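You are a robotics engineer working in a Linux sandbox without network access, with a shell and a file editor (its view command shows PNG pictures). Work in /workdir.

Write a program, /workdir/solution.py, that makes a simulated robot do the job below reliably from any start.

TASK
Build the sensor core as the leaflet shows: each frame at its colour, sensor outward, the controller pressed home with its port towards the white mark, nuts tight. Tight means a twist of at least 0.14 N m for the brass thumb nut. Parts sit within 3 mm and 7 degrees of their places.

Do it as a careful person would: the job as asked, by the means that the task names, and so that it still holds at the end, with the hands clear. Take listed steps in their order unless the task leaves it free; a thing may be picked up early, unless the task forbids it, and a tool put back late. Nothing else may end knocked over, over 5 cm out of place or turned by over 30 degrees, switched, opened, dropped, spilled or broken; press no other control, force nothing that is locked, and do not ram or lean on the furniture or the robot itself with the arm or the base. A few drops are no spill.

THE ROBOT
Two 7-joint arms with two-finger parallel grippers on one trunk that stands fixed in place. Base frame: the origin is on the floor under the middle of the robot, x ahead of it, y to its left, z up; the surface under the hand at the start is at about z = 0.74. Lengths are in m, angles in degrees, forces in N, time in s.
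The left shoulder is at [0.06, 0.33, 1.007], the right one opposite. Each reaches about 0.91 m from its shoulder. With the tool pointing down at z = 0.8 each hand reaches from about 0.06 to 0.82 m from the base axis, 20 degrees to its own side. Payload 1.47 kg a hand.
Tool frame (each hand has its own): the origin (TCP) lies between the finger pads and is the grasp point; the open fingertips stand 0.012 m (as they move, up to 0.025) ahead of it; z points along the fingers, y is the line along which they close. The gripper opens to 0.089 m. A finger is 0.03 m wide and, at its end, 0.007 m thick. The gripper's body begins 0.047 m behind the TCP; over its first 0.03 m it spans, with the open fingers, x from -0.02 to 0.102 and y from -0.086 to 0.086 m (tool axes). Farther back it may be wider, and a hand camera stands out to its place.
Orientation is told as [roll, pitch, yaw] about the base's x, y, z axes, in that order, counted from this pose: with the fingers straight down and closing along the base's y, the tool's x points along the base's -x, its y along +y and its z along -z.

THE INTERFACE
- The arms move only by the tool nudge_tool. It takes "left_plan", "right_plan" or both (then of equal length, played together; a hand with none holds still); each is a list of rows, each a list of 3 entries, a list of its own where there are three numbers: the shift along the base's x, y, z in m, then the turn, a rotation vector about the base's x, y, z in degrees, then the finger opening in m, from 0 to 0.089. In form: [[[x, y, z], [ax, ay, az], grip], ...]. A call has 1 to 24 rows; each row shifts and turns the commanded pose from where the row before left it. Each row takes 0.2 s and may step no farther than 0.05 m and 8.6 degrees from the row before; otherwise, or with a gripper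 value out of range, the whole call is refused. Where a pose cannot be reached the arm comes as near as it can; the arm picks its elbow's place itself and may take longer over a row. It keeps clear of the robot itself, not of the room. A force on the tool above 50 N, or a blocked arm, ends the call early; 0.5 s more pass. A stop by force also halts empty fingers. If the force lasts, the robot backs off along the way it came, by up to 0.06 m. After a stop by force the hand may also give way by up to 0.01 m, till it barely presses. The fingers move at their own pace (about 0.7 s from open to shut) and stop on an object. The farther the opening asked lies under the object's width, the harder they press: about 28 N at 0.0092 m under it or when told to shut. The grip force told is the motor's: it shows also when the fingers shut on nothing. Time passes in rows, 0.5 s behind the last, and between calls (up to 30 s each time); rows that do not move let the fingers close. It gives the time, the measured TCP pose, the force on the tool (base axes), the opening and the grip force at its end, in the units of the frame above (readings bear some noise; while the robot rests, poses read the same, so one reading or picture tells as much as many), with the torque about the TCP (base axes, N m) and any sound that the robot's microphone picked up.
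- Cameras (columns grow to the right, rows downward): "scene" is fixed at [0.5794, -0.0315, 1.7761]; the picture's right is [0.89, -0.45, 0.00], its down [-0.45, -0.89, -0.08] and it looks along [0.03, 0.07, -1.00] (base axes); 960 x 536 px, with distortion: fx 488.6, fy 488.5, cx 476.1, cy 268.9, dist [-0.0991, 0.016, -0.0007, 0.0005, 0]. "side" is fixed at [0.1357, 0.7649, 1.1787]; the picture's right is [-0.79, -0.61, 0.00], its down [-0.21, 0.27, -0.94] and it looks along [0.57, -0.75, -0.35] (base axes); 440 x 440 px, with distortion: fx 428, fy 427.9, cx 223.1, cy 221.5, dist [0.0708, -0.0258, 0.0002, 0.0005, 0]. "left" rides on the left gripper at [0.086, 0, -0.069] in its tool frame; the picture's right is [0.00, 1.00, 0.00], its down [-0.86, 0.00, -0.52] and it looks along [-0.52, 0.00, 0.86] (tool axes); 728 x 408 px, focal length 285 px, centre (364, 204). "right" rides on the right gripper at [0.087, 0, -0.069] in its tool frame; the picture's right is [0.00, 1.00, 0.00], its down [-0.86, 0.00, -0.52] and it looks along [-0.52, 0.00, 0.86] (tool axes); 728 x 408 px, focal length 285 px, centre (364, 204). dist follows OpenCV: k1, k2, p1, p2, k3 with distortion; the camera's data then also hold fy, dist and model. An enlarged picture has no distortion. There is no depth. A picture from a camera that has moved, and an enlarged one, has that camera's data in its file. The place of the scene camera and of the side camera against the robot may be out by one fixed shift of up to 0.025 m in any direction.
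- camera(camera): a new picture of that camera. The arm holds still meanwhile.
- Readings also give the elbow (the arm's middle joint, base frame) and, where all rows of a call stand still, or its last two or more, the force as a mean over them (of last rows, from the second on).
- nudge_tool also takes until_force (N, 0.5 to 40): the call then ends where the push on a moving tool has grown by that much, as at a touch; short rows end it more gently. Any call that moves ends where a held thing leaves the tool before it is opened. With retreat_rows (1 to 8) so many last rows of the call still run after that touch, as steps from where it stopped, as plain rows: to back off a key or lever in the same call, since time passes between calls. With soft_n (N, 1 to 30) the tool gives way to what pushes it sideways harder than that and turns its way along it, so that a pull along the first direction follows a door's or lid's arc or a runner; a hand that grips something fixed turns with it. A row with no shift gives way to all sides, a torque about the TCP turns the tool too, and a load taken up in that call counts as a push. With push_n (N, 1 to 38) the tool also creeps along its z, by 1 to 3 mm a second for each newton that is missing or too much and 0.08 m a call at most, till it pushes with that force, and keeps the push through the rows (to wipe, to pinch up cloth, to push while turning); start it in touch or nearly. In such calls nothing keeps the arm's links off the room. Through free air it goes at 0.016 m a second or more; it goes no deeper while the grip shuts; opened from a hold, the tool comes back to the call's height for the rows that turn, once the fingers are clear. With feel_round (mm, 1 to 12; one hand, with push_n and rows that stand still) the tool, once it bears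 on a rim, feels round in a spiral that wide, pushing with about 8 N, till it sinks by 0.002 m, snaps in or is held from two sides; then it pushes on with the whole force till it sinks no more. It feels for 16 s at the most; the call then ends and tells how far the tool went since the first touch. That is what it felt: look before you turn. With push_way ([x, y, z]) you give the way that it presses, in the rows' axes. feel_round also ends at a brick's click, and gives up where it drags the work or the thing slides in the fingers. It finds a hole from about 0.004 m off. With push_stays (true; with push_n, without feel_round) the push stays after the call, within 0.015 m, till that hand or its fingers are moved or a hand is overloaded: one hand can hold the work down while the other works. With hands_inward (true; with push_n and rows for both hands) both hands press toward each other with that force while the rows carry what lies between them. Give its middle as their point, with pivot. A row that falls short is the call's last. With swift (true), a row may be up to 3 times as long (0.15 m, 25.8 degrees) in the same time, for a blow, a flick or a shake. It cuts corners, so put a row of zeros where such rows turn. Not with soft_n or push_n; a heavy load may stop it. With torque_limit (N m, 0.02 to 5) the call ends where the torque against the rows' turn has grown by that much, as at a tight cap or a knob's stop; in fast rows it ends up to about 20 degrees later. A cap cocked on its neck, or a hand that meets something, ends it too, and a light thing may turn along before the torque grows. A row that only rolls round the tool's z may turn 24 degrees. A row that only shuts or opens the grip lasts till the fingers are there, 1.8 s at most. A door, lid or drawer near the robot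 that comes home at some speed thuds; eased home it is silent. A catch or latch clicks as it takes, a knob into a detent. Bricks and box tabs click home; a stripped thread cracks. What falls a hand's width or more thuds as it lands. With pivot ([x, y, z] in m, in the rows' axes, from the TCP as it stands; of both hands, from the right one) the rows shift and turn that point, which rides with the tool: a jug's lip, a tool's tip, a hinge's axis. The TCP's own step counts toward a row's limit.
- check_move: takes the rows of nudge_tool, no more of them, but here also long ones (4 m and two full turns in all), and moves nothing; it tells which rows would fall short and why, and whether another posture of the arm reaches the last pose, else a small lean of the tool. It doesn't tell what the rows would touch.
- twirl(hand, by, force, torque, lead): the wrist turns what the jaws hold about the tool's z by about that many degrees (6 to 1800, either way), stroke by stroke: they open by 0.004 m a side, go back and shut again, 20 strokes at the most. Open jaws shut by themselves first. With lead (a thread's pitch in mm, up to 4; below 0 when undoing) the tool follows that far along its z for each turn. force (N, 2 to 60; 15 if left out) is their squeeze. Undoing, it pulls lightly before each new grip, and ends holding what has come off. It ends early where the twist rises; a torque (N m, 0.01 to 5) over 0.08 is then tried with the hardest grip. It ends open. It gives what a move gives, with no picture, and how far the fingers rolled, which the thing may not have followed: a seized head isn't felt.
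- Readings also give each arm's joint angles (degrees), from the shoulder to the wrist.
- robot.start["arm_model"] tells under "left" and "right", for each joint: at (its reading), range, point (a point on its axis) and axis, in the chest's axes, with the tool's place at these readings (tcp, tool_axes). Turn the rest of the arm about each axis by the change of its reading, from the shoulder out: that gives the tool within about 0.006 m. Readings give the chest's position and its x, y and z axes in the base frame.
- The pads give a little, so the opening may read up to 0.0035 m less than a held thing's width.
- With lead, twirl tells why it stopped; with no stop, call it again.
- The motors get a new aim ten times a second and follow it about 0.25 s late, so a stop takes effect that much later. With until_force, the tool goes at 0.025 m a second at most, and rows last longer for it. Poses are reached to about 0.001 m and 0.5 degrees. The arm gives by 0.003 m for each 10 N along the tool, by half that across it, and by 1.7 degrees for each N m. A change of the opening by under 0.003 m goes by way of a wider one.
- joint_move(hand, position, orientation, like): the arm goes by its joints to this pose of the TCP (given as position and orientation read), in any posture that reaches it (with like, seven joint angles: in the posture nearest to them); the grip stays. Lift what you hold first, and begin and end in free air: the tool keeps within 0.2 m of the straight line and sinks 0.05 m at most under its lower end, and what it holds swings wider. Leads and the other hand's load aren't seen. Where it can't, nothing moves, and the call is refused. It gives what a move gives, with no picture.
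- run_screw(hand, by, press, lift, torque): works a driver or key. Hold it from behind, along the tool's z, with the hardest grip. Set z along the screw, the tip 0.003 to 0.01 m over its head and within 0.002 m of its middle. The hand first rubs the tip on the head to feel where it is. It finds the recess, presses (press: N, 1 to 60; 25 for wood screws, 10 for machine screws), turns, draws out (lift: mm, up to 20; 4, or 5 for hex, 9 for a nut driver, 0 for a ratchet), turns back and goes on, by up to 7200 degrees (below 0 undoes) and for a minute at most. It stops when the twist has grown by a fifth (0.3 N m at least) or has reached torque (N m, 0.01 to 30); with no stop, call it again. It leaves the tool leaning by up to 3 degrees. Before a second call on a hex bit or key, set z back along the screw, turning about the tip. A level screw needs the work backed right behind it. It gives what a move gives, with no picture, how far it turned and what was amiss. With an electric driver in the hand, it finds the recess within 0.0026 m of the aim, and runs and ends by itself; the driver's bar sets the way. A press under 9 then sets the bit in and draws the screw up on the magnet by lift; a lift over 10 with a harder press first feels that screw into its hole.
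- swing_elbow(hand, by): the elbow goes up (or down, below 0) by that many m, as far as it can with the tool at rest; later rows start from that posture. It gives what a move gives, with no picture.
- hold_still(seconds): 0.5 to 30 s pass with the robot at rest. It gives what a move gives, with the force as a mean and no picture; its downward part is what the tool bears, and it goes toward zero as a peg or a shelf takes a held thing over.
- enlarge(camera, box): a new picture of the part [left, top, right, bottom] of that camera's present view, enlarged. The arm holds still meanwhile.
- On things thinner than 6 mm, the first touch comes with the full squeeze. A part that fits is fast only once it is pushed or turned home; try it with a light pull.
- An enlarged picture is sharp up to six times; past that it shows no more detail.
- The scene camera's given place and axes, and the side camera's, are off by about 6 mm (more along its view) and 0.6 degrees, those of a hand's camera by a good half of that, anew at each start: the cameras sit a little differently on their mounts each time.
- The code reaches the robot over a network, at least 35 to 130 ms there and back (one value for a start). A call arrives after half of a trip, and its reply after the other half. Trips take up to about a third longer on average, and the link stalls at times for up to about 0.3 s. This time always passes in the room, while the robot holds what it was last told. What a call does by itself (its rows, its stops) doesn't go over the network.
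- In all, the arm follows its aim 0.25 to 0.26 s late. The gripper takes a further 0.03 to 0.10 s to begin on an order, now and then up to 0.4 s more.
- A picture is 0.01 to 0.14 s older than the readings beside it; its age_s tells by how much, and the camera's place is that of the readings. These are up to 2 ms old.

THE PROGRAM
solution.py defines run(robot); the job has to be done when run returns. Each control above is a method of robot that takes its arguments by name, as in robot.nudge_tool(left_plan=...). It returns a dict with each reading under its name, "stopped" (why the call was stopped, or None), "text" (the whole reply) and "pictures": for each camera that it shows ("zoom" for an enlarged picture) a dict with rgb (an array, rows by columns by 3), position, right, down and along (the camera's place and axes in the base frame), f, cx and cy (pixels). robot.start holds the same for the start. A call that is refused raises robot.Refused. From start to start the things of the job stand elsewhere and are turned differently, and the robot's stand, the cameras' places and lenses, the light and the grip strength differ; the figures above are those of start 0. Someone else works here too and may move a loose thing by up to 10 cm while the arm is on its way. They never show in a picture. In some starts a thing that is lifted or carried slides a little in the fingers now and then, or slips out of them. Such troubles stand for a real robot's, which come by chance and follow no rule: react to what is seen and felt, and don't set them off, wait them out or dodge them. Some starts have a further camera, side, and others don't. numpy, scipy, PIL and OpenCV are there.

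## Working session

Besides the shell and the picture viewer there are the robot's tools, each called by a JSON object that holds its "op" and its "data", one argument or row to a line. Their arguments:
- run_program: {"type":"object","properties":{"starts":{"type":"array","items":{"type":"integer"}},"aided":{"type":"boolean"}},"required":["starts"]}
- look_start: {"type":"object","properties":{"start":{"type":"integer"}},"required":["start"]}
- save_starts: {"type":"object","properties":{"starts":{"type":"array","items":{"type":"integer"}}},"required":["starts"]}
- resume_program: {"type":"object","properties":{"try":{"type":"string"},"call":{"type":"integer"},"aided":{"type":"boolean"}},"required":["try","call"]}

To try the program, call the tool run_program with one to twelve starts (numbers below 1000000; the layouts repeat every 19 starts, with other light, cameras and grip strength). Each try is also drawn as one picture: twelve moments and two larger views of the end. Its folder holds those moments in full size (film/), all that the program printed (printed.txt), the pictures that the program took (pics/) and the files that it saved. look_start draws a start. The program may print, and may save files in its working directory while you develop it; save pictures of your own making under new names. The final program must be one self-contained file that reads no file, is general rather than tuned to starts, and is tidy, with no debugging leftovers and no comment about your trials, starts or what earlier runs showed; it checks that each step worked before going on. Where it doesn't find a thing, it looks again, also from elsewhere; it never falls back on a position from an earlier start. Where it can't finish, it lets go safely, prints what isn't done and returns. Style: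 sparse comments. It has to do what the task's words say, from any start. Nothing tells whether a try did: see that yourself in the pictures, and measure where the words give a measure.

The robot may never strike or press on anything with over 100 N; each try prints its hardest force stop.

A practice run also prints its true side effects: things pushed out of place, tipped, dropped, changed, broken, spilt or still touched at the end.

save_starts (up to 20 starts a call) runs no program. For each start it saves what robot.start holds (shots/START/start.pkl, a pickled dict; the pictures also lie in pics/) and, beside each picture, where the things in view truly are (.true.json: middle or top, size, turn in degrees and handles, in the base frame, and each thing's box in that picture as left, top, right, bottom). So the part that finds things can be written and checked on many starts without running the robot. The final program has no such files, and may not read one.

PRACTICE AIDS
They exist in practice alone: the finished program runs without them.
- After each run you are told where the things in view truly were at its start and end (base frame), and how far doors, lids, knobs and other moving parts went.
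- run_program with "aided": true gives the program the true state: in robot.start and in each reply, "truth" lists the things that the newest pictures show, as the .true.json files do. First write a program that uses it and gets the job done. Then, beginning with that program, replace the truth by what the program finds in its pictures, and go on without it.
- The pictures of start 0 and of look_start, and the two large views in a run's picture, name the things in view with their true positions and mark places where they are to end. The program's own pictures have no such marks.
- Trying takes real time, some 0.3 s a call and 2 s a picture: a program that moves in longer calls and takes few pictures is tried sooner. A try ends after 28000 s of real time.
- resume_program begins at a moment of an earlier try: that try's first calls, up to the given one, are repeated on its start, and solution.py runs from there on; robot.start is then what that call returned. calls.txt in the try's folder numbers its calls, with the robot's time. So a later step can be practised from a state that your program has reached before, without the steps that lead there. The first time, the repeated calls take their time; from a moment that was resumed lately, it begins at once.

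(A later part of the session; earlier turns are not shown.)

```bash
cd /workdir && sed -n '/==== step blue/,$p' runs/023_start4/log.txt | grep -v "snap\|feel\|slide" | cut -c1-240
```

```text
373 #274 [real 898 cpu 51] ==== step blue frame
393 #289 located <blue frame (524.6,237.0,786.4|-28.1 t91.4) s0.84> 0.72 from [<blue frame (524.7,237.0,785.9|-28.2 t91.1) s0.78>] was <blue frame (524.3,236.9,785.9|-28.2 t91.1) s0.60>
393 #289   off [-3.1 148.1 -3.6] 144 180
393 #289 grasp left 3 0 w2 (524.0,235.9,838.6|151.9 t178.6)
399 #293 before pick 0.801 [-0.06 -0.07 -0.00]
405 #297 at grasp [-0.00 0.00 0.00] [-0.28 -0.08 -0.01] [0.60 0.20 -0.10]
406 #298 gripped 1.9 [-1.00 -0.30 0.20]
409 #299 lifted 1.9 [0.30 -0.50 -0.50]
414 #302 DROPPED [1 0] 0.0003
414 #302 TROUBLE the blue frame slipped out of the fingers
423 #311 trace [528.0 232.0 750.0] 0.129
437 #317 located <blue frame (545.7,276.4,759.0|64.8 t124.1) s0.00> 0.53 from [<blue frame (536.1,247.5,801.4|147.8 t60.0) s0.63> <blue frame (535.2,245.8,780.3|147.4 t75.0) s0.51> <blue frame (517.2,233.3,817.1|161.9 t45.0) s0.39>] was <bl
450 #320 located <blue frame (534.8,252.8,752.8|150.6 t65.8) s0.43> 0.32 from [<blue frame (530.1,262.0,770.1|169.4 t45.0) s0.29>] was <blue frame (528.0,232.0,750.0|0.0) s1.00>
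450 #320 trace [279.0 -530.0 750.0] 0.0749
463 #324 trace [457.0 277.0 750.0] 0.0112
479 #331 located <blue frame (522.7,237.5,789.0|-28.1 t91.8) s0.84> 0.71 from [<blue frame (520.6,244.9,781.5|-27.3 t91.4) s0.65> <blue frame (521.2,257.4,780.3|150.4 t75.0) s0.47> <blue frame (512.8,266.6,798.4|140.2 t60.0) s0.36>] was <bl
479 #331   off [-5.0 148.7 -0.88] 144 -172
479 #331 grasp left 18 5 w2 (527.0,233.4,841.0|-28.2 t174.7)
491 #335 before pick 0.713 [-0.17 -0.11 0.00]
496 #338 at grasp [0.00 0.00 -0.00] [0.07 -0.04 -0.28] [0.70 0.40 0.40]
497 #339 gripped 1.9 [0.00 -0.20 0.80]
499 #340 lifted 1.9 [-0.70 -0.50 -0.20]
516 #349 core 0.71 (484.2,67.1,740.0|-153.8) [-0.12 0.09 -0.00]
516 #349 in hand 0.7 [-0.75 0.09 -0.47] [0.34 -0.12 0.08]
542 #373 core 0.7 (484.2,67.2,740.0|-153.8) [0.00 0.06 0.00]
542 #373 confirm 0.67 (526.1,87.9,791.0|116.3 t90.5)
542 #373   off [-0.30 -0.02 1.1] 0.551 0.162
542 #373 [real 1268 cpu 91] ==== step green frame
563 #387 located <green frame (545.4,275.5,786.3|-28.5 t91.2) s0.85> 0.75 from [<green frame (545.3,275.7,786.0|-28.7 t91.2) s0.79>] was <green frame (545.1,275.8,786.0|-28.2 t91.2) s0.60>
563 #387   off [39.6 250.5 -3.7] 54.8 -0.131
563 #387 grasp left 6 0 w2 (544.9,274.5,838.5|-28.5 t178.8)
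568 #391 before pick 0.798 [-0.06 -0.03 0.00]
574 #395 at grasp [0.00 0.00 0.00] [-0.17 -0.13 0.07] [0.40 0.00 0.20]
575 #396 gripped 2 [0.00 0.20 -0.20]
576 #397 lifted 2 [0.70 -0.10 0.90]
578 #399 SOUND heard: thud [stopped text time chest position chest axes heard pictures]
582 #401 DROPPED [1 0.1] 0
582 #401 TROUBLE the green frame slipped out of the fingers
588 #410 trace [569.0 93.0 750.0] 0.498
604 #416 located <green frame (574.6,99.1,747.9|-74.6 t171.9) s0.85> 0.75 from [<green frame (575.3,97.9,742.7|18.4 t180.0) s0.74> <green frame (562.6,88.4,767.7|107.9 t180.0) s0.53>] was <green frame (569.0,93.0,750.0|0.0) s1.00>
604 #416   off [69.2 74.7 -42.8] 86.3 155
604 #416 grasp left 103 15 w8.3 (611.6,116.9,772.5|-76.9 t163.8)
624 #420 before pick 0.795 [0.08 -0.19 0.00]
635 #428 at grasp [0.00 0.00 0.00] [-0.10 0.00 0.05] [-1.00 0.90 4.2]
636 #429 gripped 8.2 [0.30 0.70 3.1]
638 #430 lifted 8.2 [1.4 1.9 -1.00]
648 #437 to pass <green frame (450.1,95.8,946.1|13.8 t137.4) s0.78> 0.732 was <green frame (449.6,100.0,950.1|14.2 t131.6) s0.85>
656 #440 SOUND heard: thud [stopped text time chest position chest axes heard pictures]
659 #441 at grasp [-0.00 -0.00 -0.00] [-0.13 -0.10 0.03] [0.00 0.50 0.30]
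660 #442 gripped 2.1 [-0.10 -0.20 0.40]
679 #453 core 0.67 (484.4,67.1,740.0|-153.9) [0.17 -0.10 -0.00]
679 #453 in hand 0.81 [0.39 -0.14 -0.58] [0.32 0.24 -0.06]
704 #476 core 0.66 (484.2,67.1,740.0|-153.9) [-0.21 -0.03 0.00]
704 #476 confirm 0.75 (504.8,24.8,790.3|26.2 t90.7)
704 #476   off [-0.06 -0.08 0.41] 0.686 0.133
```

```bash
cd /workdir && ls && wc -l src/*.py && cat mk && cat dbg.py
```

```text
__pycache__
cal0.py
calL3.pkl
calR3.pkl
calx.pkl
dbg.py
dev.py
e1.py
e19.py
e20.py
e21.py
e22.py
e23.py
e24.py
e25.py
e26.py
e27.py
ed.py
fake.py
lib0.py
lint.py
mc.py
meas.py
mk
mkx
mont.py
mounts3.pkl
ortho.py
p.txt
parts3.pkl
pics
pz.py
pz2.py
r3.pkl
runs
s1.py
s2.py
s3.py
sbase.py
sc.py
shots
solution.py
src
src_018
src_019
src_021
src_021pre
src_v1
st.py
start0
t1.py
t10.py
t11.py
t12.py
t13.py
t14.py
t15.py
t16.py
t17.py
t18.py
t19.py
t2.py
t20.py
t21.py
t22.py
t23.py
t24.py
t25.py
t26.py
t27.py
t28.py
t29.py
t3.py
t30.py
t31.py
t32.py
t33.py
t34.py
t35.py
t36.py
t37.py
t38.py
t39.py
t4.py
t40.py
t41.py
t42.py
t43.py
t5.py
t6.py
t7.py
t8.py
t9.py
truth.py
v
worlds.pkl
worlds.py
x1.py
x2.py
x3.py
x4.py
x5.py
   253 src/a_geom.py
   221 src/b_models.py
   295 src/c_vision.py
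   257 src/d_arm.py
   248 src/e_kinds.py
   396 src/f_bench.py
   319 src/g_hands.py
   380 src/h_build.py
  2369 total
#!/bin/bash
# ./mk: development build; ./mk final: the clean program
cd /workdir
if [ "$1" = final ]; then cat src/[a-y]_*.py | grep -v '#dbg' > solution.py
else cat src/[a-y]_*.py dbg.py $1 > solution.py; fi
python3 -m py_compile solution.py && python3 lint.py

# ---- debugging
import pickle, time, os
_D = {"b": None, "n": 0, "t0": time.time()}
def _f(w):
    if isinstance(w, Thing): return f"<{w.kind.name} {_f(w.T)} s{w.score:.2f}>"
    if isinstance(w, np.ndarray) and w.shape == (4, 4):
        t = np.degrees(np.arccos(np.clip(w[2, 2], -1, 1)))
        return f"({w[0,3]*1e3:.1f},{w[1,3]*1e3:.1f},{w[2,3]*1e3:.1f}|{heading(w[:3,0]):.1f}" + (f" t{t:.1f})" if t > .05 else ")")
    if isinstance(w, np.ndarray): return "[" + " ".join(f"{v:.1f}" if abs(v) > 1 else f"{v:.2f}" for v in w.ravel()) + "]"
    if isinstance(w, (list, tuple)): return "[" + " ".join(map(_f, w)) + "]"
    if isinstance(w, Pinch): return f"w{w.width}"
    if isinstance(w, float): return f"{w:.3g}"
    return str(w)
def note(*words):
    b = _D["b"]
    with open("log.txt", "a") as f:
        f.write((f"{b.arms[0].readings['time']:.0f} #{_D['calls']} " + (f"[real {time.time() - _D['t0']:.0f} cpu {time.process_time():.0f}] " if str(words[0]).startswith("====") else "") if b else "") + " ".join(map(_f, words)) + "\n")
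def keep(tag, **data):
    _D["n"] += 1
    pickle.dump(data, open(f"k{_D['n']:03d}_{tag}.pkl", "wb"))
def snap(tag, views, things, others=()):
    _D["n"] += 1
    ims = []
    for v in views:
        im = (255 * (v.rgb[..., ::-1] / 255.) ** .75).astype(np.uint8)
        for group, col in ((others, (0, 255, 255)), (things, (255, 0, 255))):
            for t in group:
                hid = [o.body for o in _D["b"].things if o.kind is not t.kind or norm(o.middle - t.middle) > .025]
                for p in v.outline(*t.body, hid, 250)[1]: cv2.circle(im, tuple(((p - .5) * 16).astype(int)), 12, col, -1, cv2.LINE_AA, 4)
        ims.append(im)
    cv2.imwrite(f"k{_D['n']:03d}_{tag}.jpg", np.hstack(ims) if len(ims) < 3 else np.vstack([np.hstack(ims[:3]), np.hstack(ims[3:])]), [1, 88])
    data = dict(views=[dict(jpg=cv2.imencode(".jpg", v.rgb, [1, 96, 7, 0x111111])[1], f=v.f, cx=v.centre[0], cy=v.centre[1], camera=v.camera,
                            hiders=[(s.solids, T) for s, T in v.hiders]) for v in views],
                things=[(t.kind.name, t.T) for t in things], world=[(t.kind.name, t.T, t.seated, t.measured) for t in _D["b"].things])
    data["truth"] = _D.get("truth")
    pickle.dump(data, open(f"k{_D['n']:03d}_{tag}.pkl", "wb"))
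    note(f"  snap k{_D['n']:03d}_{tag}")
class _Count:
    def __init__(s, r): s._r = r
    def __getattr__(s, k):
        a = getattr(s._r, k)
        if k in ("start", "Refused"): return a
        def g(**kw):
            _D["calls"] += 1
            if time.time() - _D["t0"] > _D.get("limit", 6300):
                _D["limit"] = 1e9
                raise Lost("out of real time")
            r = a(**kw)
            if r.get("truth"): _D["truth"] = r["truth"]
            for line in r.get("text", "").split("\n"):
                if any(w in line for w in ("sound", "heard", "click", "thud", "microphone", "crack", "slid", "left the")): note("SOUND", line, [k for k in r if not k.startswith(("left", "right"))])
            if "right_elbow" in r:
                with open("poses.txt", "a") as f:
                    f.write(repr((_D["calls"], k, {n: r[n] for n in r if n.startswith(("left_", "right_")) or n in ("time", "stopped")}, kw)) + "\n")
            return r
        return g
def begin(b):
    _D["b"], _D["calls"] = b, 0
    b.robot = _Count(b.robot)
    for a in b.arms: a.robot = b.robot
def only(b, steps): return steps
_run = run
def run(robot):
    try:
        _run(robot)
    except Exception as e:
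        import traceback
        note("CRASH", traceback.format_exc()); print("CRASH", repr(e))
```

```bash
cd /workdir && cat src/a_geom.py src/b_models.py src/c_vision.py
```

```text
"""Builds the sensor core: finds each part by its edges, picks it up and seats it."""
import math
import re
from dataclasses import dataclass
from functools import cached_property, lru_cache
from itertools import chain, compress, permutations, product, takewhile
from operator import itemgetter

import cv2
import numpy as np
from scipy.spatial.transform import Rotation

MM = 1e-3
TABLE = 0.74
EX, EY, EZ = np.eye(3)
DOWN = np.diag([-1.0, 1.0, -1.0])
FIRST = itemgetter(0)


class Trouble(Exception):
    """A move did not work; it is worth another try."""


class Lost(Exception):
    """The job cannot go on."""


# ---------------------------------------------------------------- geometry

def rot(vector):
    return cv2.Rodrigues(np.radians(np.asarray(vector, float)))[0]


def rotvec(R):
    return Rotation.from_matrix(R).as_rotvec(degrees=True)


def rz(angle):
    return rot(EZ * angle)


def pose(R=None, p=(0, 0, 0)):
    T = np.eye(4)
    if R is not None:
        T[:3, :3] = R
    T[:3, 3] = p
    return T


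def at(x=0.0, y=0.0, z=0.0, yaw=0.0):
    """A pose from millimetres and a heading."""
    return pose(rz(yaw), np.array([x, y, z]) * MM)


def inv(T):
    return pose(T[:3, :3].T, -T[:3, :3].T @ T[:3, 3])


def apply(T, points):
    return np.asarray(points) @ T[:3, :3].T + T[:3, 3]


def shifted(T, shift):
    return pose(T[:3, :3], T[:3, 3] + shift)


def lifted(T, height):
    return shifted(T, EZ * height)


def turned(T, vector, about):
    R = rot(vector)
    return pose(R @ T[:3, :3], about + R @ (T[:3, 3] - about))


def unit(v):
    return v / np.maximum(np.linalg.norm(v, axis=-1, keepdims=True), 1e-12)


def norm(v):
    return math.sqrt(np.vdot(v, v))


def wrap(angle, period=360.0):
    return (angle + period / 2) % period - period / 2


def heading(v):
    return math.degrees(math.atan2(v[1], v[0]))


def towards(angle):
    return rz(angle)[:, 0]


def between(a, b):
    return math.degrees(math.acos(max(-1, min(1, a @ b / (norm(a) * norm(b))))))


def rect(x0, x1, y0, y1, radius=0.0):
    if not radius:
        return np.array([[x0, y0], [x1, y0], [x1, y1], [x0, y1]], float)
    centres = rect(x0 + radius, x1 - radius, y0 + radius, y1 - radius)
    return np.array([c + radius * towards(180 + 90 * k + a)[:2]
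                     for k, c in enumerate(centres) for a in (0, 30, 60, 90)])


def circle(x, y, radius):
    n = int(np.clip(radius * 3, 12, 48))
    return np.array([(x, y) + radius / np.cos(np.pi / n) * towards(360 * k / n)[:2] for k in range(n)])


def quarters(points):
    return [np.asarray(points, float) @ rz(90 * k)[:2, :2].T for k in range(4)]


def sides(polygon):
    return zip(polygon, np.roll(polygon, -1, 0))


class Shape:
    """The edges that show in a picture and the convex solids that hide or block, built in mm."""

    def __init__(self, step=2.0):
        self.step, self.rows, self.solids, self.marks = step, [], [], []

    def edge(self, a, b, face, other=None, smooth=False):
        a, b = np.array(a, float), np.array(b, float)
        count = max(1, int(norm(b - a) / self.step + 0.37))
        for k in range(count):
            point = (a + (b - a) * (k + 0.5) / count) * MM
            self.rows.append([*point, *unit(b - a), *face, *(face if other is None else other), smooth])

    def paint(self, polygon, z, face=EZ, closed=True):
        for a, b in list(sides(polygon))[:None if closed else -1]:
            self.edge([*a, z], [*b, z], face)

    def mark(self, colour, spots, z):
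        self.marks += [(colour, np.array([x, y, z + 0.4]) * MM) for x, y in spots]

    def walls(self, polygon, z0, z1, rims="oo", hole=False, closed=True):
        """Edges of an anticlockwise outline drawn out from z0 to z1.

        The lower and the upper rim each count always (a), only as the outline (o) or never (-).
        """
        along = unit(np.roll(polygon, -1, 0) - polygon)
        out = np.c_[along[:, 1], -along[:, 0], np.zeros(len(polygon))] * (-1 if hole else 1)
        for k, (a, b) in enumerate(list(sides(polygon))[:None if closed else -1]):
            for kind, z, face in zip(rims, (z0, z1), (-EZ, EZ)):
                if kind != "-":
                    self.edge([*a, z], [*b, z], face, out[k], kind == "o")
            if not hole and z1 - z0 > 4:
                self.edge([*a, z0], [*a, z1], out[k - 1], out[k], True)

    def rolled(self, x, y, radius, z, up):
        """Outlines of the four rounded edges round a box's top or bottom."""
        for k, (reach, half) in enumerate(((x, y), (y, x)) * 2):
            R = rz(90 * k)
            for a in range(0, 91, 15):
                point, first, second = (rot(-EY * up * b)[:, 0] for b in (a, max(a - 7.5, 0), min(a + 7.5, 90)))
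                middle = [reach, 0, z] + radius * point
                self.edge(R @ (middle - EY * half), R @ (middle + EY * half), R @ first, R @ second, True)

    def solid(self, polygon, z0, z1):
        polygon = polygon[::max(1, len(polygon) // 12)]
        along = unit(np.roll(polygon, -1, 0) - polygon)
        out = np.c_[along[:, 1], -along[:, 0], np.zeros(len(polygon))]
        limits = np.r_[(out[:, :2] * polygon).sum(1), z1, -z0]
        corners = np.array([[*p, z] for p in polygon for z in (z0, z1)])
        self.solids.append((np.vstack([out, EZ, -EZ]), limits * MM, corners * MM))

    def prism(self, polygon, z0, z1, rims="oo"):
        self.walls(polygon, z0, z1, rims)
        self.solid(polygon, z0, z1)

    def include(self, other, T):
        """Takes in another shape's edges and solids at that pose."""
        R, rows = T[:3, :3], other.table
        self.rows += np.c_[apply(T, rows[:, :3]), rows[:, 3:12] @ np.kron(np.eye(3), R.T), rows[:, 12]].tolist()
        self.solids += [(normals @ R.T, limits + normals @ R.T @ T[:3, 3], apply(T, corners))
                        for normals, limits, corners in other.solids]

    @cached_property
    def table(self):
        return np.array(self.rows)

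    @cached_property
    def corners(self):
        return np.vstack([s[2] for s in self.solids])

    @cached_property
    def middle(self):
        return (self.corners.min(0) + self.corners.max(0)) / 2

    @cached_property
    def radius(self):
        return np.linalg.norm(self.corners - self.middle, axis=1).max()

    @cached_property
    def skin(self):
        """Points over the solids' surfaces."""
        points = []
        for _, _, corners in self.solids:
            low, high = corners[::2], corners[1::2]
            ring = np.vstack([np.linspace(a, b, int(norm(b - a) / 0.004) + 1, endpoint=False)
                              for a, b in sides(low)])
            height = high[0, 2] - low[0, 2]
            points += [ring + EZ * h for h in np.linspace(0, height, int(height / 0.005) + 2)]
            core = (ring[::2] + ring.mean(0)) / 2
            points += [core, core + EZ * height]
        return np.vstack(points)

    def hides(self, points, eye, margin):
        hidden = np.zeros(len(points), bool)
        if not (np.linalg.norm(np.cross(unit(points - eye), self.middle - eye), axis=1) < self.radius + margin).any():
            return hidden
        for normals, limits, _ in self.solids:
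            room = limits + margin - points @ normals.T
            rate = (eye - points) @ normals.T
            t = room / np.where(np.abs(rate) < 1e-9, 1e-9, rate)
            enter = np.where(rate <= -1e-9, t, 0).max(1)
            leave = np.where(rate > -1e-9, t, 1).min(1)
            hidden |= np.maximum(enter, 0) < leave
        return hidden

    def telling(self, eye):
        """Which colour marks count from there: not hidden, nor meant to lie beside the shape and in line with it."""
        points = np.array([point for _, point in self.marks])
        beside = np.array([" " in name and self.gap(point[None]) > 0.003 for name, point in self.marks])
        return ~self.hides(points, eye, 0) & ~(beside & self.hides(points, 2 * points - eye, 0.002))

    def gap(self, points):
        """About how far the nearest of the points is from the solids."""
        return min((points @ normals.T - limits).max(1).min() for normals, limits, _ in self.solids)

    def seen(self, T, eye, hiders=(), most=700):
        """Edge points in sight from the eye, with their directions, in the base frame."""
        rows = self.table
        local = apply(inv(T), eye)
        ray = unit(local - rows[:, :3])
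        first, second = (ray * rows[:, 6:9]).sum(1) > 0.02, (ray * rows[:, 9:12]).sum(1) > 0.02
        keep = np.where(rows[:, 12] > 0, first ^ second, first | second)
        rows = rows[keep & (np.abs((ray * rows[:, 3:6]).sum(1)) < 0.96)]
        if len(rows) > most:
            rows = rows[np.linspace(0, len(rows) - 1, most).astype(int)]
        rows = rows[~self.hides(rows[:, :3], local, -0.25 * MM)]
        points, along = apply(T, rows[:, :3]), rows[:, 3:6] @ T[:3, :3].T
        for shape, where in hiders:
            back = inv(where)
            free = ~shape.hides(apply(back, points), apply(back, eye), 0.3 * MM)
            points, along = points[free], along[free]
        return points, along


# ---------------------------------------------------------------- the parts, in mm

FLOOR, PLATE, ROD, ROD_TIP, SUPPORT, POST = 7.7, 8.5, 47.0, 106.0, 40.3, 84.0
SLOTS = (-66, -22, 22, 66)
SIDES = {"yellow": 0, "green": 90, "blue": 180, "red": 270}


def base_shape():
    s = Shape(2.5)
    s.solid(rect(-62, 62, -62, 62), 0, PLATE - 0.2)
    for strip in quarters([[59.9, 29.9], [51.3, 29.9], [51.3, -29.9], [59.9, -29.9]]):
        s.paint(strip, PLATE, closed=False)
    for colour, spots in zip(SIDES, quarters([[56.5, -22], [56.5, 0], [56.5, 22]])):
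        s.mark(colour, spots, PLATE)
    for x, y in quarters([ROD, ROD]):
        s.prism(circle(x, y, 2.8), PLATE, 93, "--")
        s.prism(circle(x, y, 3.0), 94, ROD_TIP - 2, "--")
    s.walls(rect(-32.2, 32.2, -33.7, -4.3), PLATE, PLATE + 3.3, hole=True)
    s.walls(np.array([[-35, -19], [-35, -36], [35, -36], [35, -19]]), PLATE, PLATE + 3.3, closed=False)
    s.walls(circle(0, 19.5, 18.25), PLATE, PLATE + 3.3, hole=True)
    s.walls(circle(0, 19.5, 20.3), PLATE, PLATE + 3.3)
    for x, y in ((38.5, 11), (-38.5, 0)):
        s.prism(rect(x - 3.4, x + 3.4, -17.9, 17.9), PLATE, SUPPORT, "-a")
        s.prism(circle(x, y, 1.9), SUPPORT, 46, "--")
    for bracket in quarters([[40.1, 60.4], [40.1, 56.6], [56.6, 56.6], [56.6, 40.1], [60.4, 40.1]]):
        s.walls(bracket, PLATE, PLATE + 3.9, closed=False)
    return s


def battery_shape():
    s = Shape()
    s.prism(rect(-31.2, 31.2, -13.7, 13.7, 3.2), 2.7, 13.6, "--")
    s.solid(rect(-28.5, 28.5, -11, 11), 0, 16.3)
    s.rolled(28.5, 11, 2.7, 13.6, 1)
    s.rolled(28.5, 11, 2.7, 2.7, -1)
    s.paint(rect(7.5, 26.6, -10.7, 10.7), 16.3)
    s.mark("orange", [*rect(-24, -12, -7, 7), *rect(-6, 2, -7, 7)], 16.3)
    s.mark("orange", [*rect(-20, 20, -12.6, 12.6), (-30, 0)], 15.5)
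    s.mark("not orange", rect(12, 22, -6, 6), 16.3)
    s.mark("not orange", [*rect(-18, 18, -23, 23), (-41, 0), (41, 0)], 8)
    s.mark("orange", [*rect(-22, 22, -6, 6), *rect(-10, 14, -4, 4)], -0.8)
    s.mark("orange", [*rect(-26, 26, -14, 14), *rect(-31.6, 31.6, -5, 5)], 8)
    for z in (-10, 26):
        s.mark("not orange", [(-15, 0), (15, 0)], z)
    return s


def motor_shape():
    s = Shape(1.5)
    s.prism(circle(0, 0, 17.4), 0, 18)
    s.solid(rect(-12.5, 12.5, -12.5, 12.5), 22.6, 24.2)
    for i in (-1, 1):
        s.prism(rect(*sorted((i * 7.3, i * 13.1)), -5.05, 5.05), 24.2, 27.6, "-a")
        s.paint(circle(0, i * 9.6, 3.2), 24.7)
        s.mark("not dark", [(i * 10.2, -2), (i * 10.2, 2)], 27.6)
        for j in (-1, 1):
            ear = [(i * 11.9, j * 11.5) + 4.7 * towards(heading((i, j)) + a)[:2] for a in range(-90, 91, 20)]
            s.paint(np.array(ear), 24.2, closed=False)
            s.solid(circle(i * 11.9, j * 11.5, 4.6), 22.6, 24.2)
    s.mark("dark", [*rect(-8, 8, -10, 10), *rect(-3, 3, -3, 3)], 24.2)
    s.mark("dark", quarters([15, 0]), 18)
    s.mark("not dark", quarters([26, 0]) + quarters([20, 20]), 12)
    s.mark("dark", quarters([10, 0]), -0.8)
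    s.mark("dark", quarters([18.2, 0]) + quarters([12.9, 12.9]), 6)
    s.mark("not dark", [(-6, 0), (6, 0)], -10)
    return s


def deck_shape():
    s = Shape()
    s.prism(rect(-43, 43, -22, 22, 2), 0, 1.6, "--")
    for outline in (rect(-43, 43, -22, 22, 2), circle(38.6, 11, 2.35), circle(-38.6, 0, 2.35)):
        s.paint(outline, 1.6)
        s.paint(outline, 0, -EZ)
    s.paint(np.array([[42.3, 5.6], [28.3, 5.6], [28.3, -20.4], [42.3, -20.4]]), 1.6, closed=False)
    s.prism(rect(-20, 20, 11, 14.5), 1.6, 10.1)
    s.prism(rect(-20, 20, -14.5, -11), 1.6, 10.1)
    s.mark("green", [*rect(-37, -28, -15, 15), (-33, 8), (-33, -8), (0, 0), (31, 17), (-12, 19), (12, -19)], 1.6)
    s.mark("green", [*rect(-33, 33, -14, 0), *rect(-12, 12, -13, 13)], -0.8)
    s.mark("not green", rect(32, 38, -15, 0), 1.6)
    s.mark("not green", [*rect(-25, 25, -30, 30), (-51, 0), (51, 0)], 1.6)
    return s


def controller_shape():
    s = Shape(1.5)
    s.prism(rect(-25.9, 25.9, -14.55, 14.55, 2), 8, 9.6)
    s.prism(rect(-18.5, -1.15, -7.85, 7.85), 9.6, 12.7, "-a")
    s.prism(rect(20.4, 26.4, -3.9, 3.9), 9.6, 12.2, "-a")
    for i in (-1, 1):
        s.solid(rect(-19, 19, i * 12.7 - 1.2, i * 12.7 + 1.2), 0, 8)
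        for j in (-1, 1):
            s.paint(circle(i * 23.2, j * 11.85, 1.4), 9.6)
            s.paint(circle(i * 23.2, j * 11.85, 1.4), 8, -EZ)
    s.mark("dark", [*rect(3, 10, -8, 8), *rect(-22.5, 15, -5, 5), (6, 0), (12, 0)], 9.6)
    s.mark("dark", [*rect(-14, -6, -4, 4), *rect(6, 20, -4, 4)], 7.2)
    s.mark("not dark", rect(-14, -6, -4, 4), 12.7)
    s.mark("not dark", [*rect(-15, 15, -23, 23), (-34, 0), (34, 0)], 5)
    return s


def post_shape():
    s = Shape(1.2)
    s.solid(rect(-8.9, 8.9, -8.9, 8.9), 0, POST)
    for z, face in ((POST, EZ), (0, -EZ)):
        s.paint(circle(0, 0, 3.3), z, face)
        for notch in quarters([[8.9, -1.5], [4.9, -1.5], [4.9, 1.5], [8.9, 1.5]]):
            s.paint(notch, z, face, closed=False)
        for k, i in product(range(4), (-1, 1)):
            R = rz(90 * k)
            s.edge(R @ [8.9, i * 1.8, z], R @ [8.9, i * 8.1, z], face, R @ EX)
    s.step = 3.5
    s.walls(rect(-8.9, 8.9, -8.9, 8.9, 0.8), 0, POST, "--")
    for z in (8, 30, 54, 76):
        s.mark("dark", quarters([9.4, 0]), z)
    s.mark("not dark", quarters([21, 0]), -2)
    s.mark("not dark", quarters([21, 0]), POST + 2)
    return s


def frame_shape(colour):
    """Lies in the xy plane, its top towards y and its sensor towards z."""
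    s = Shape(2.5)
    s.walls(np.vstack(quarters([[41.5, -26.5], [41.5, 26.5]])), -1, 1, "aa")
    corner = [[41.5, 26.5], [26.5, 41.5], [25.5, 33.2], [33.2, 25.5]]
    for block in [*quarters(rect(33.2, 41.5, -26.5, 26.5)), *quarters(corner), rect(-14.9, 14.9, -11.9, 11.9)]:
        s.solid(block, -1, 1)
    for z, face in ((1, EZ), (-1, -EZ)):
        for line in ([[33.2, -22], [33.2, 22]], [[19.65, 16], [27.65, 24]], [[16, 19.65], [24, 27.65]]):
< truncated lines 384-474 >
...), (25, 23.5, 21, 17, 12)) * MM

# ---------------------------------------------------------------- seeing

# hue, its spread, and the depths of colour at which it begins to count and counts in full
HUES = {"red": (28, 22, 0.2, 0.45), "orange": (49, 18, 0.12, 0.3), "yellow": (75, 18, 0.22, 0.45),
        "brass": (81, 23, 0.16, 0.33), "beige": (69, 40, 0.035, 0.075), "green": (160, 47, 0.12, 0.3),
        "blue": (-113, 45, 0.1, 0.3)}


def sample(image, u):
    u = np.ascontiguousarray(u - 0.5, np.float32)
    return cv2.remap(image, u.reshape(-1, u.shape[-2], 2), None, cv2.INTER_LINEAR,
                     borderMode=cv2.BORDER_REPLICATE).reshape(*u.shape[:-1], -1)


def tones(rgb):
    """Lightness and two colour opponents on a log scale, so that shade leaves the colours be."""
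    r, g, b = np.moveaxis(np.log(rgb.astype(np.float32) + 16), -1, 0)
    return np.stack([(r + g + b) / 3, r - g, (r + g) / 2 - b], -1)


def ramp(x, low, high):
    return np.clip((x - low) / (high - low), 0, 1)


def likeness(colour, tone, grey):
    """From 0 to 1: how well the tones go by that name, where the table has that grey."""
    light, a, b = np.moveaxis(tone - grey, -1, 0)
    depth = np.hypot(a, b)
    if colour == "dark":
        return ramp(-light, 0.5, 0.95) * ramp(-depth, -0.8, -0.55)
    if colour == "vivid":
        return ramp(depth, 0.14, 0.3)
    hue, width, low, high = HUES[colour]
    like = ramp(depth, low, high) * np.exp(-(wrap(np.degrees(np.arctan2(b, a)) - hue) / width) ** 4)
    if colour == "beige":
        return like * ramp(-depth, -0.4, -0.25)
    if colour == "brass":
        glare = ramp(tone[..., 0] + tone[..., 2] / 3, 5.5, 5.56) * ramp(light, 0.05, 0.15)
        return np.maximum(like, 0.85 * glare)
    return like


def slopes(image, blur):
    image = cv2.GaussianBlur(image, (0, 0), blur)
    return [cv2.Sobel(image, cv2.CV_32F, *order, scale=1 / 8) for order in ((1, 0), (0, 1))]


class View:
    """A picture with its camera's pose; hiders are the shapes known to stand in the way."""

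    def __init__(self, picture, camera, hiders=()):
        self.rgb, self.f = picture["rgb"], picture["f"]
        self.centre = np.array([picture["cx"], picture["cy"]])
        self.size = np.array(self.rgb.shape[1::-1])
        self.camera, self.hiders, self.levels = camera, list(hiders), {}

    @property
    def eye(self):
        return self.camera[:3, 3]

    @cached_property
    def tones(self):
        return tones(self.rgb)

    @cached_property
    def slopes(self):
        return slopes(self.tones, 0.9)

    def project(self, points):
        local = (points - self.eye) @ self.camera[:3, :3]
        return self.centre + self.f * local[..., :2] / np.maximum(local[..., 2:], 1e-3)

    def inside(self, u, border=4):
        return ((u > border) & (u < self.size - border)).all(-1)

    @cached_property
    def grey(self):
        line = np.linspace(0, 1, 40)
        u = self.project(np.array([[0.3 + 0.5 * a, b - 0.5, TABLE] for a in line for b in line]))
        if self.inside(u).sum() < 200:
            u = np.array(list(product(line, line))) * self.size
        tone = sample(self.tones, u[self.inside(u)][None])[0]
        return np.median(tone[tone[:, 0] >= np.percentile(tone[:, 0], 25)], 0)

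    def colours(self, shape, T, hiders=()):
        """For each of the shape's colour marks in sight: whether it should show, and how well it does."""
        points = apply(T, np.array([p for _, p in shape.marks]))
        u = self.project(points)
        seen = self.inside(u) & shape.telling(apply(inv(T), self.eye))
        for other, where in [*self.hiders, *hiders]:
            seen &= ~other.hides(apply(inv(where), points), apply(inv(where), self.eye), 0)
        tone = sample(self.tones, u[None] + np.array([[-0.7, -0.7], [0.7, 0.7]])[:, None]).mean(0)
        return [(" " not in name, likeness(name.split()[-1], t, self.grey))
                for (name, _), t, ok in zip(shape.marks, tone, seen) if ok]

    def outline(self, shape, T, hiders=(), most=700):
        """Visible edge points, their pixels and normals, and the pixels' motion per metre."""
        points, along = shape.seen(T, self.eye, [*self.hiders, *hiders], most)
        u = self.project(points)
        keep = self.inside(u)
        points, along, u = points[keep], along[keep], u[keep]
        motion = np.stack([self.project(points + e * 1e-5) - u for e in np.eye(3)], -1) * 1e5
        tangent = unit(np.einsum("nij,nj->ni", motion, along))
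        return points, u, np.c_[-tangent[:, 1], tangent[:, 0]], motion

    def match(self, shape, T, reach, hiders=()):
        """For each edge point: its place, its normal, the offset to the picture's edge and a weight."""
        points, u, normal, motion = self.outline(shape, T, hiders)
        if len(points) < 3:
            return np.zeros((0, 3)), np.zeros((0, 3)), np.zeros(0), np.zeros(0)
        pull = np.einsum("ni,nij->nj", normal, motion)
        scale = np.linalg.norm(pull, axis=1)
        span = max(reach * np.median(scale), 1.5)
        steps = np.arange(-np.ceil(span) - 1, np.ceil(span) + 1.1, 0.5)
        tangent = np.c_[normal[:, 1], -normal[:, 0]]
        spots = (u[:, None, None] + steps[:, None] * normal[:, None, None]
                 + np.array([-1.5, 0, 1.5])[:, None, None] * tangent[:, None, None])
        across = sum(sample(g, spots).mean(1) * normal[:, k, None, None] for k, g in enumerate(self.slopes))
        aside = sum(sample(g, spots[:, 1]) * tangent[:, k, None, None] for k, g in enumerate(self.slopes))
        strength = np.linalg.norm(across, axis=-1)
        left, here, right = strength[:, :-2], strength[:, 1:-1], strength[:, 2:]
        peak = (here >= left) & (here > right) & (here > 1.7 * np.linalg.norm(aside, axis=-1)[:, 1:-1])
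        merit = peak * np.sqrt(here) * np.exp(-(steps[1:-1] / span) ** 2)
        pick = np.arange(len(u)), merit.argmax(1)
        bend = np.minimum(left[pick] - 2 * here[pick] + right[pick], -1e-9)
        offset = steps[1:-1][pick[1]] + 0.25 * np.clip((left[pick] - right[pick]) / bend, -1, 1)
        weight = peak[pick] * here[pick] ** 2 / (here[pick] ** 2 + 0.025 ** 2)
        return points, pull / scale[:, None], offset / scale, weight

    def grain(self, shrink):
        """Edge directions as doubled angles, in a picture made smaller."""
        shrink = 1.25 ** max(0, round(np.log(shrink) / np.log(1.25)))
        if shrink not in self.levels:
            small = cv2.resize(self.tones, None, fx=1 / shrink, fy=1 / shrink, interpolation=cv2.INTER_AREA)
            gx, gy = slopes(small, 0.7)
            xx, xy, yy = (gx * gx).sum(-1), (gx * gy).sum(-1), (gy * gy).sum(-1)
            field = np.stack([xx - yy, 2 * xy], -1) / (xx + yy + 0.04 ** 2)[..., None]
            self.levels[shrink] = cv2.GaussianBlur(field, (0, 0), 0.6)
        return self.levels[shrink], shrink


def sweep(shape, poses, views, shifts, step, hiders=(), keep=4):
    """The best few of all the poses under all the shifts, with their scores."""
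    scores = np.zeros((len(poses), len(shifts)))
    for k, T in enumerate(poses):
        count = 0
        for view in views:
            points, u, normal, motion = view.outline(shape, T, hiders, 220)
            if len(points) < 3:
                continue
            field, shrink = view.grain(0.8 * step * view.f / norm(apply(T, shape.middle) - view.eye))
            spots = (u + (shifts @ motion.reshape(-1, 3).T).reshape(len(shifts), -1, 2)) / shrink
            doubled = np.c_[normal[:, 0] ** 2 - normal[:, 1] ** 2, 2 * normal[:, 0] * normal[:, 1]]
            scores[k] += sample(field, spots).reshape(len(shifts), -1) @ doubled.ravel()
            count += len(points)
        scores[k] /= count + 10
    found = []
    for index in np.argsort(-scores, axis=None)[:60 * keep]:
        k, j = divmod(index, len(shifts))
        T = shifted(poses[k], shifts[j])
        if all(np.abs(apply(T, shape.corners) - apply(other, shape.corners)).max() > 3 * step for _, other in found):
            found.append((scores[k, j], T))
            if len(found) == keep:
                break
    return found


def tint(shape, T, views, hiders=()):
    """Near 1 where the colours are as they should be, near 0 where they are not."""
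    marks = np.array([m for view in views for m in view.colours(shape, T, hiders)], float).reshape(-1, 2)
    wanted, like = marks.T
    return (wanted @ like) / (wanted.sum() + 0.3) - ((1 - wanted) @ like) / ((1 - wanted).sum() + 1)


def spots(shape, rest, headings, view, centre, span, keep, step=0.003):
    """The poses within span of the centre at which the picture's colours suit the shape best."""
    border = int((shape.radius + 0.03) / step)
    nx, ny = (np.asarray(span) / step * np.ones(2)).astype(int)
    x, y = np.meshgrid(*(c + np.arange(-n - border, n + border + 1) * step for c, n in zip(centre, (nx, ny))),
                       indexing="ij")
    blurred = cv2.GaussianBlur(view.tones, (0, 0), 0.3 * step * view.f / (view.eye[2] - TABLE))

    @lru_cache
    def plan_view(colour, level):
        u = view.project(np.stack([x, y, np.full_like(x, TABLE + level * step)], -1))
        return (likeness(colour, sample(blurred, u), view.grey) * view.inside(u)).astype(np.float32)

    marks = [(name, apply(rest, p)) for name, p in compress(shape.marks, shape.telling(rest[2, :3] * 10))]
    wanted = np.array([" " not in name for name, _ in marks])
    weights = np.where(wanted, 1 / wanted.sum(), -1 / max(1, (~wanted).sum()))
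    scores = np.zeros((len(headings), 2 * nx + 1, 2 * ny + 1), np.float32)
    for score, angle in zip(scores, headings):
        R = rz(angle)
        for (name, point), weight in zip(marks, weights):
            i, j, level = np.round(R @ point / step).astype(int) + (border, border, 0)
            score += weight * plan_view(name.split()[-1], level)[i:i + 2 * nx + 1, j:j + 2 * ny + 1]
    best, found = scores.max(0), []
    while len(found) < keep and best.max() > 0.15:
        i, j = np.unravel_index(best.argmax(), best.shape)
        place = x[i + border, j + border], y[i + border, j + border], TABLE
        found.append((best[i, j], pose(rz(headings[scores[:, i, j].argmax()]), place) @ rest))
        best[max(0, i - 5):i + 6, max(0, j - 5):j + 6] = 0
    return found


def stitched(pictures, camera):
    """One view out of several enlargements from the same place."""
    f = np.median([p["f"] for p in pictures])
    boxes = [(np.array([[0, 0], p["rgb"].shape[1::-1]]) - (p["cx"], p["cy"])) * f / p["f"] for p in pictures]
    low = np.min(boxes, (0, 1))
    size = tuple((np.max(boxes, (0, 1)) - low).astype(int))
    whole = np.zeros((*size[::-1], 3), np.uint8) + np.median(pictures[0]["rgb"], (0, 1)).astype(np.uint8)
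    for p, box in sorted(zip(pictures, boxes), key=lambda pair: pair[0]["f"]):
        scale = f / p["f"]
        warp = np.c_[np.eye(2) * scale, box[0] - low + (scale - 1) / 2]
        cv2.warpAffine(p["rgb"], warp, size, whole, borderMode=cv2.BORDER_TRANSPARENT)
    return View({"rgb": whole, "f": f, "cx": -low[0], "cy": -low[1]}, camera)


def grid(span, step, first=EX, second=EY):
    line = np.arange(-round(span / step), round(span / step) + 1) * step
    return np.array([a * first + b * second for a in line for b in line if np.hypot(a, b) <= span * 1.1])


def robust_solve(J, offset, weight, reach, stiffness, drift):
    """One weighted least-squares step, held back by a prior from which the estimate is `drift` away."""
    x = np.zeros(J.shape[1])
    for _ in range(5):
        w = weight / (1 + ((offset - J @ x) / max(0.35 * reach, 0.12 * MM)) ** 2) / (0.5 * MM) ** 2
        x = np.linalg.solve((J.T * w) @ J + np.diag(stiffness), (J.T * w) @ offset - stiffness * drift)
    return x


def twist_rows(points, normals, about, axes):
    return np.c_[normals @ axes, np.radians(np.cross(points - about, normals)) @ axes]


def twisted(T, x, about, axes):
    return shifted(turned(T, axes @ x[3:], about), axes @ x[:3])


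def agreement(shape, T, views, hiders=()):
    """The share of the shape's visible edges that the pictures show where they should be."""
    hits = count = 0
    for view in views:
        _, _, offset, weight = view.match(shape, T, 0.5 * MM, hiders)
        pixel = norm(apply(T, shape.middle) - view.eye) / view.f
        hits += (weight * np.exp(-(offset / max(0.4 * MM, 1.3 * pixel)) ** 2)).sum()
        count += len(weight)
    return hits / (count + 5)


def fit(shape, T, views, play, axes=np.eye(3), about=None, hiders=(), reaches=(1.6, 1.0, 0.6, 0.4)):
    """Pulls a pose onto the pictures' edges; play is its spread in mm and degrees along the axes."""
    about = apply(T, shape.middle) if about is None else about
    stiffness = 1 / (np.array(play, float) * [MM, MM, MM, 1, 1, 1]) ** 2
    x, now = np.zeros(6), T
    for reach in np.array(reaches) * MM:
        points, normals, offset, weight = map(np.concatenate, zip(*(v.match(shape, now, reach, hiders) for v in views)))
        J = twist_rows(points, normals, about + axes @ x[:3], axes)
        x = x + robust_solve(J, offset, weight, reach, stiffness, x)
        now = twisted(T, x, about, axes)
    return agreement(shape, now, views, hiders), now


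def sighting(shape, T, view):
    """Matches for a level thing that one picture shows up to 25 mm from where it was expected."""
    middle = apply(T, shape.middle)
    poses = [turned(T, EZ * angle, middle) for angle in (-3, 0, 3)]
    found = sweep(shape, poses, [view], grid(0.025, 0.002), 0.002, keep=3)
    _, there = max((fit(shape, P, [view], (5, 5, 5, 1, 1, 5)) for _, P in found), key=FIRST)
    points = np.repeat(apply(T, shape.corners), 2, 0)
    normals = unit(np.cross(points - view.eye, np.tile(view.camera[:3, :2].T, (len(shape.corners), 1))))
    offset = ((apply(there @ inv(T), points) - points) * normals).sum(1)
    return points, normals, offset, np.ones(len(offset))


def calibrate(shape, T, views):
    """Finds the hand camera's offset on its mount from several views of one level thing."""
    stiffness = 1 / np.array([0.02, 0.02, 2e-5, 0.003, 0.003, 10, 0.005, 0.005, 0.005, 0.6, 0.6, 0.6]) ** 2
    given, about = [v.camera for v in views], apply(T, shape.middle)
    x, now = np.zeros(12), T
    for reach in np.array([6, 2.5, 1.5, 1.0, 0.6, 0.4, 0.4]) * MM:
        rows = []
        for view in views:
            points, normals, offset, weight = sighting(shape, T, view) if now is T else view.match(shape, now, reach)
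            rows.append(np.c_[twist_rows(points, normals, about, np.eye(3)),
                              -twist_rows(points, normals, view.eye, view.camera[:3, :3]), offset, weight])
        rows = np.vstack(rows)
        x = x + robust_solve(rows[:, :12], rows[:, 12], rows[:, 13], reach, stiffness, x)
        now, mount = twisted(T, x[:6], about, np.eye(3)), pose(rot(x[9:]), x[6:9])
        for view, camera in zip(views, given):
            view.camera = camera @ mount
    return mount, now
```

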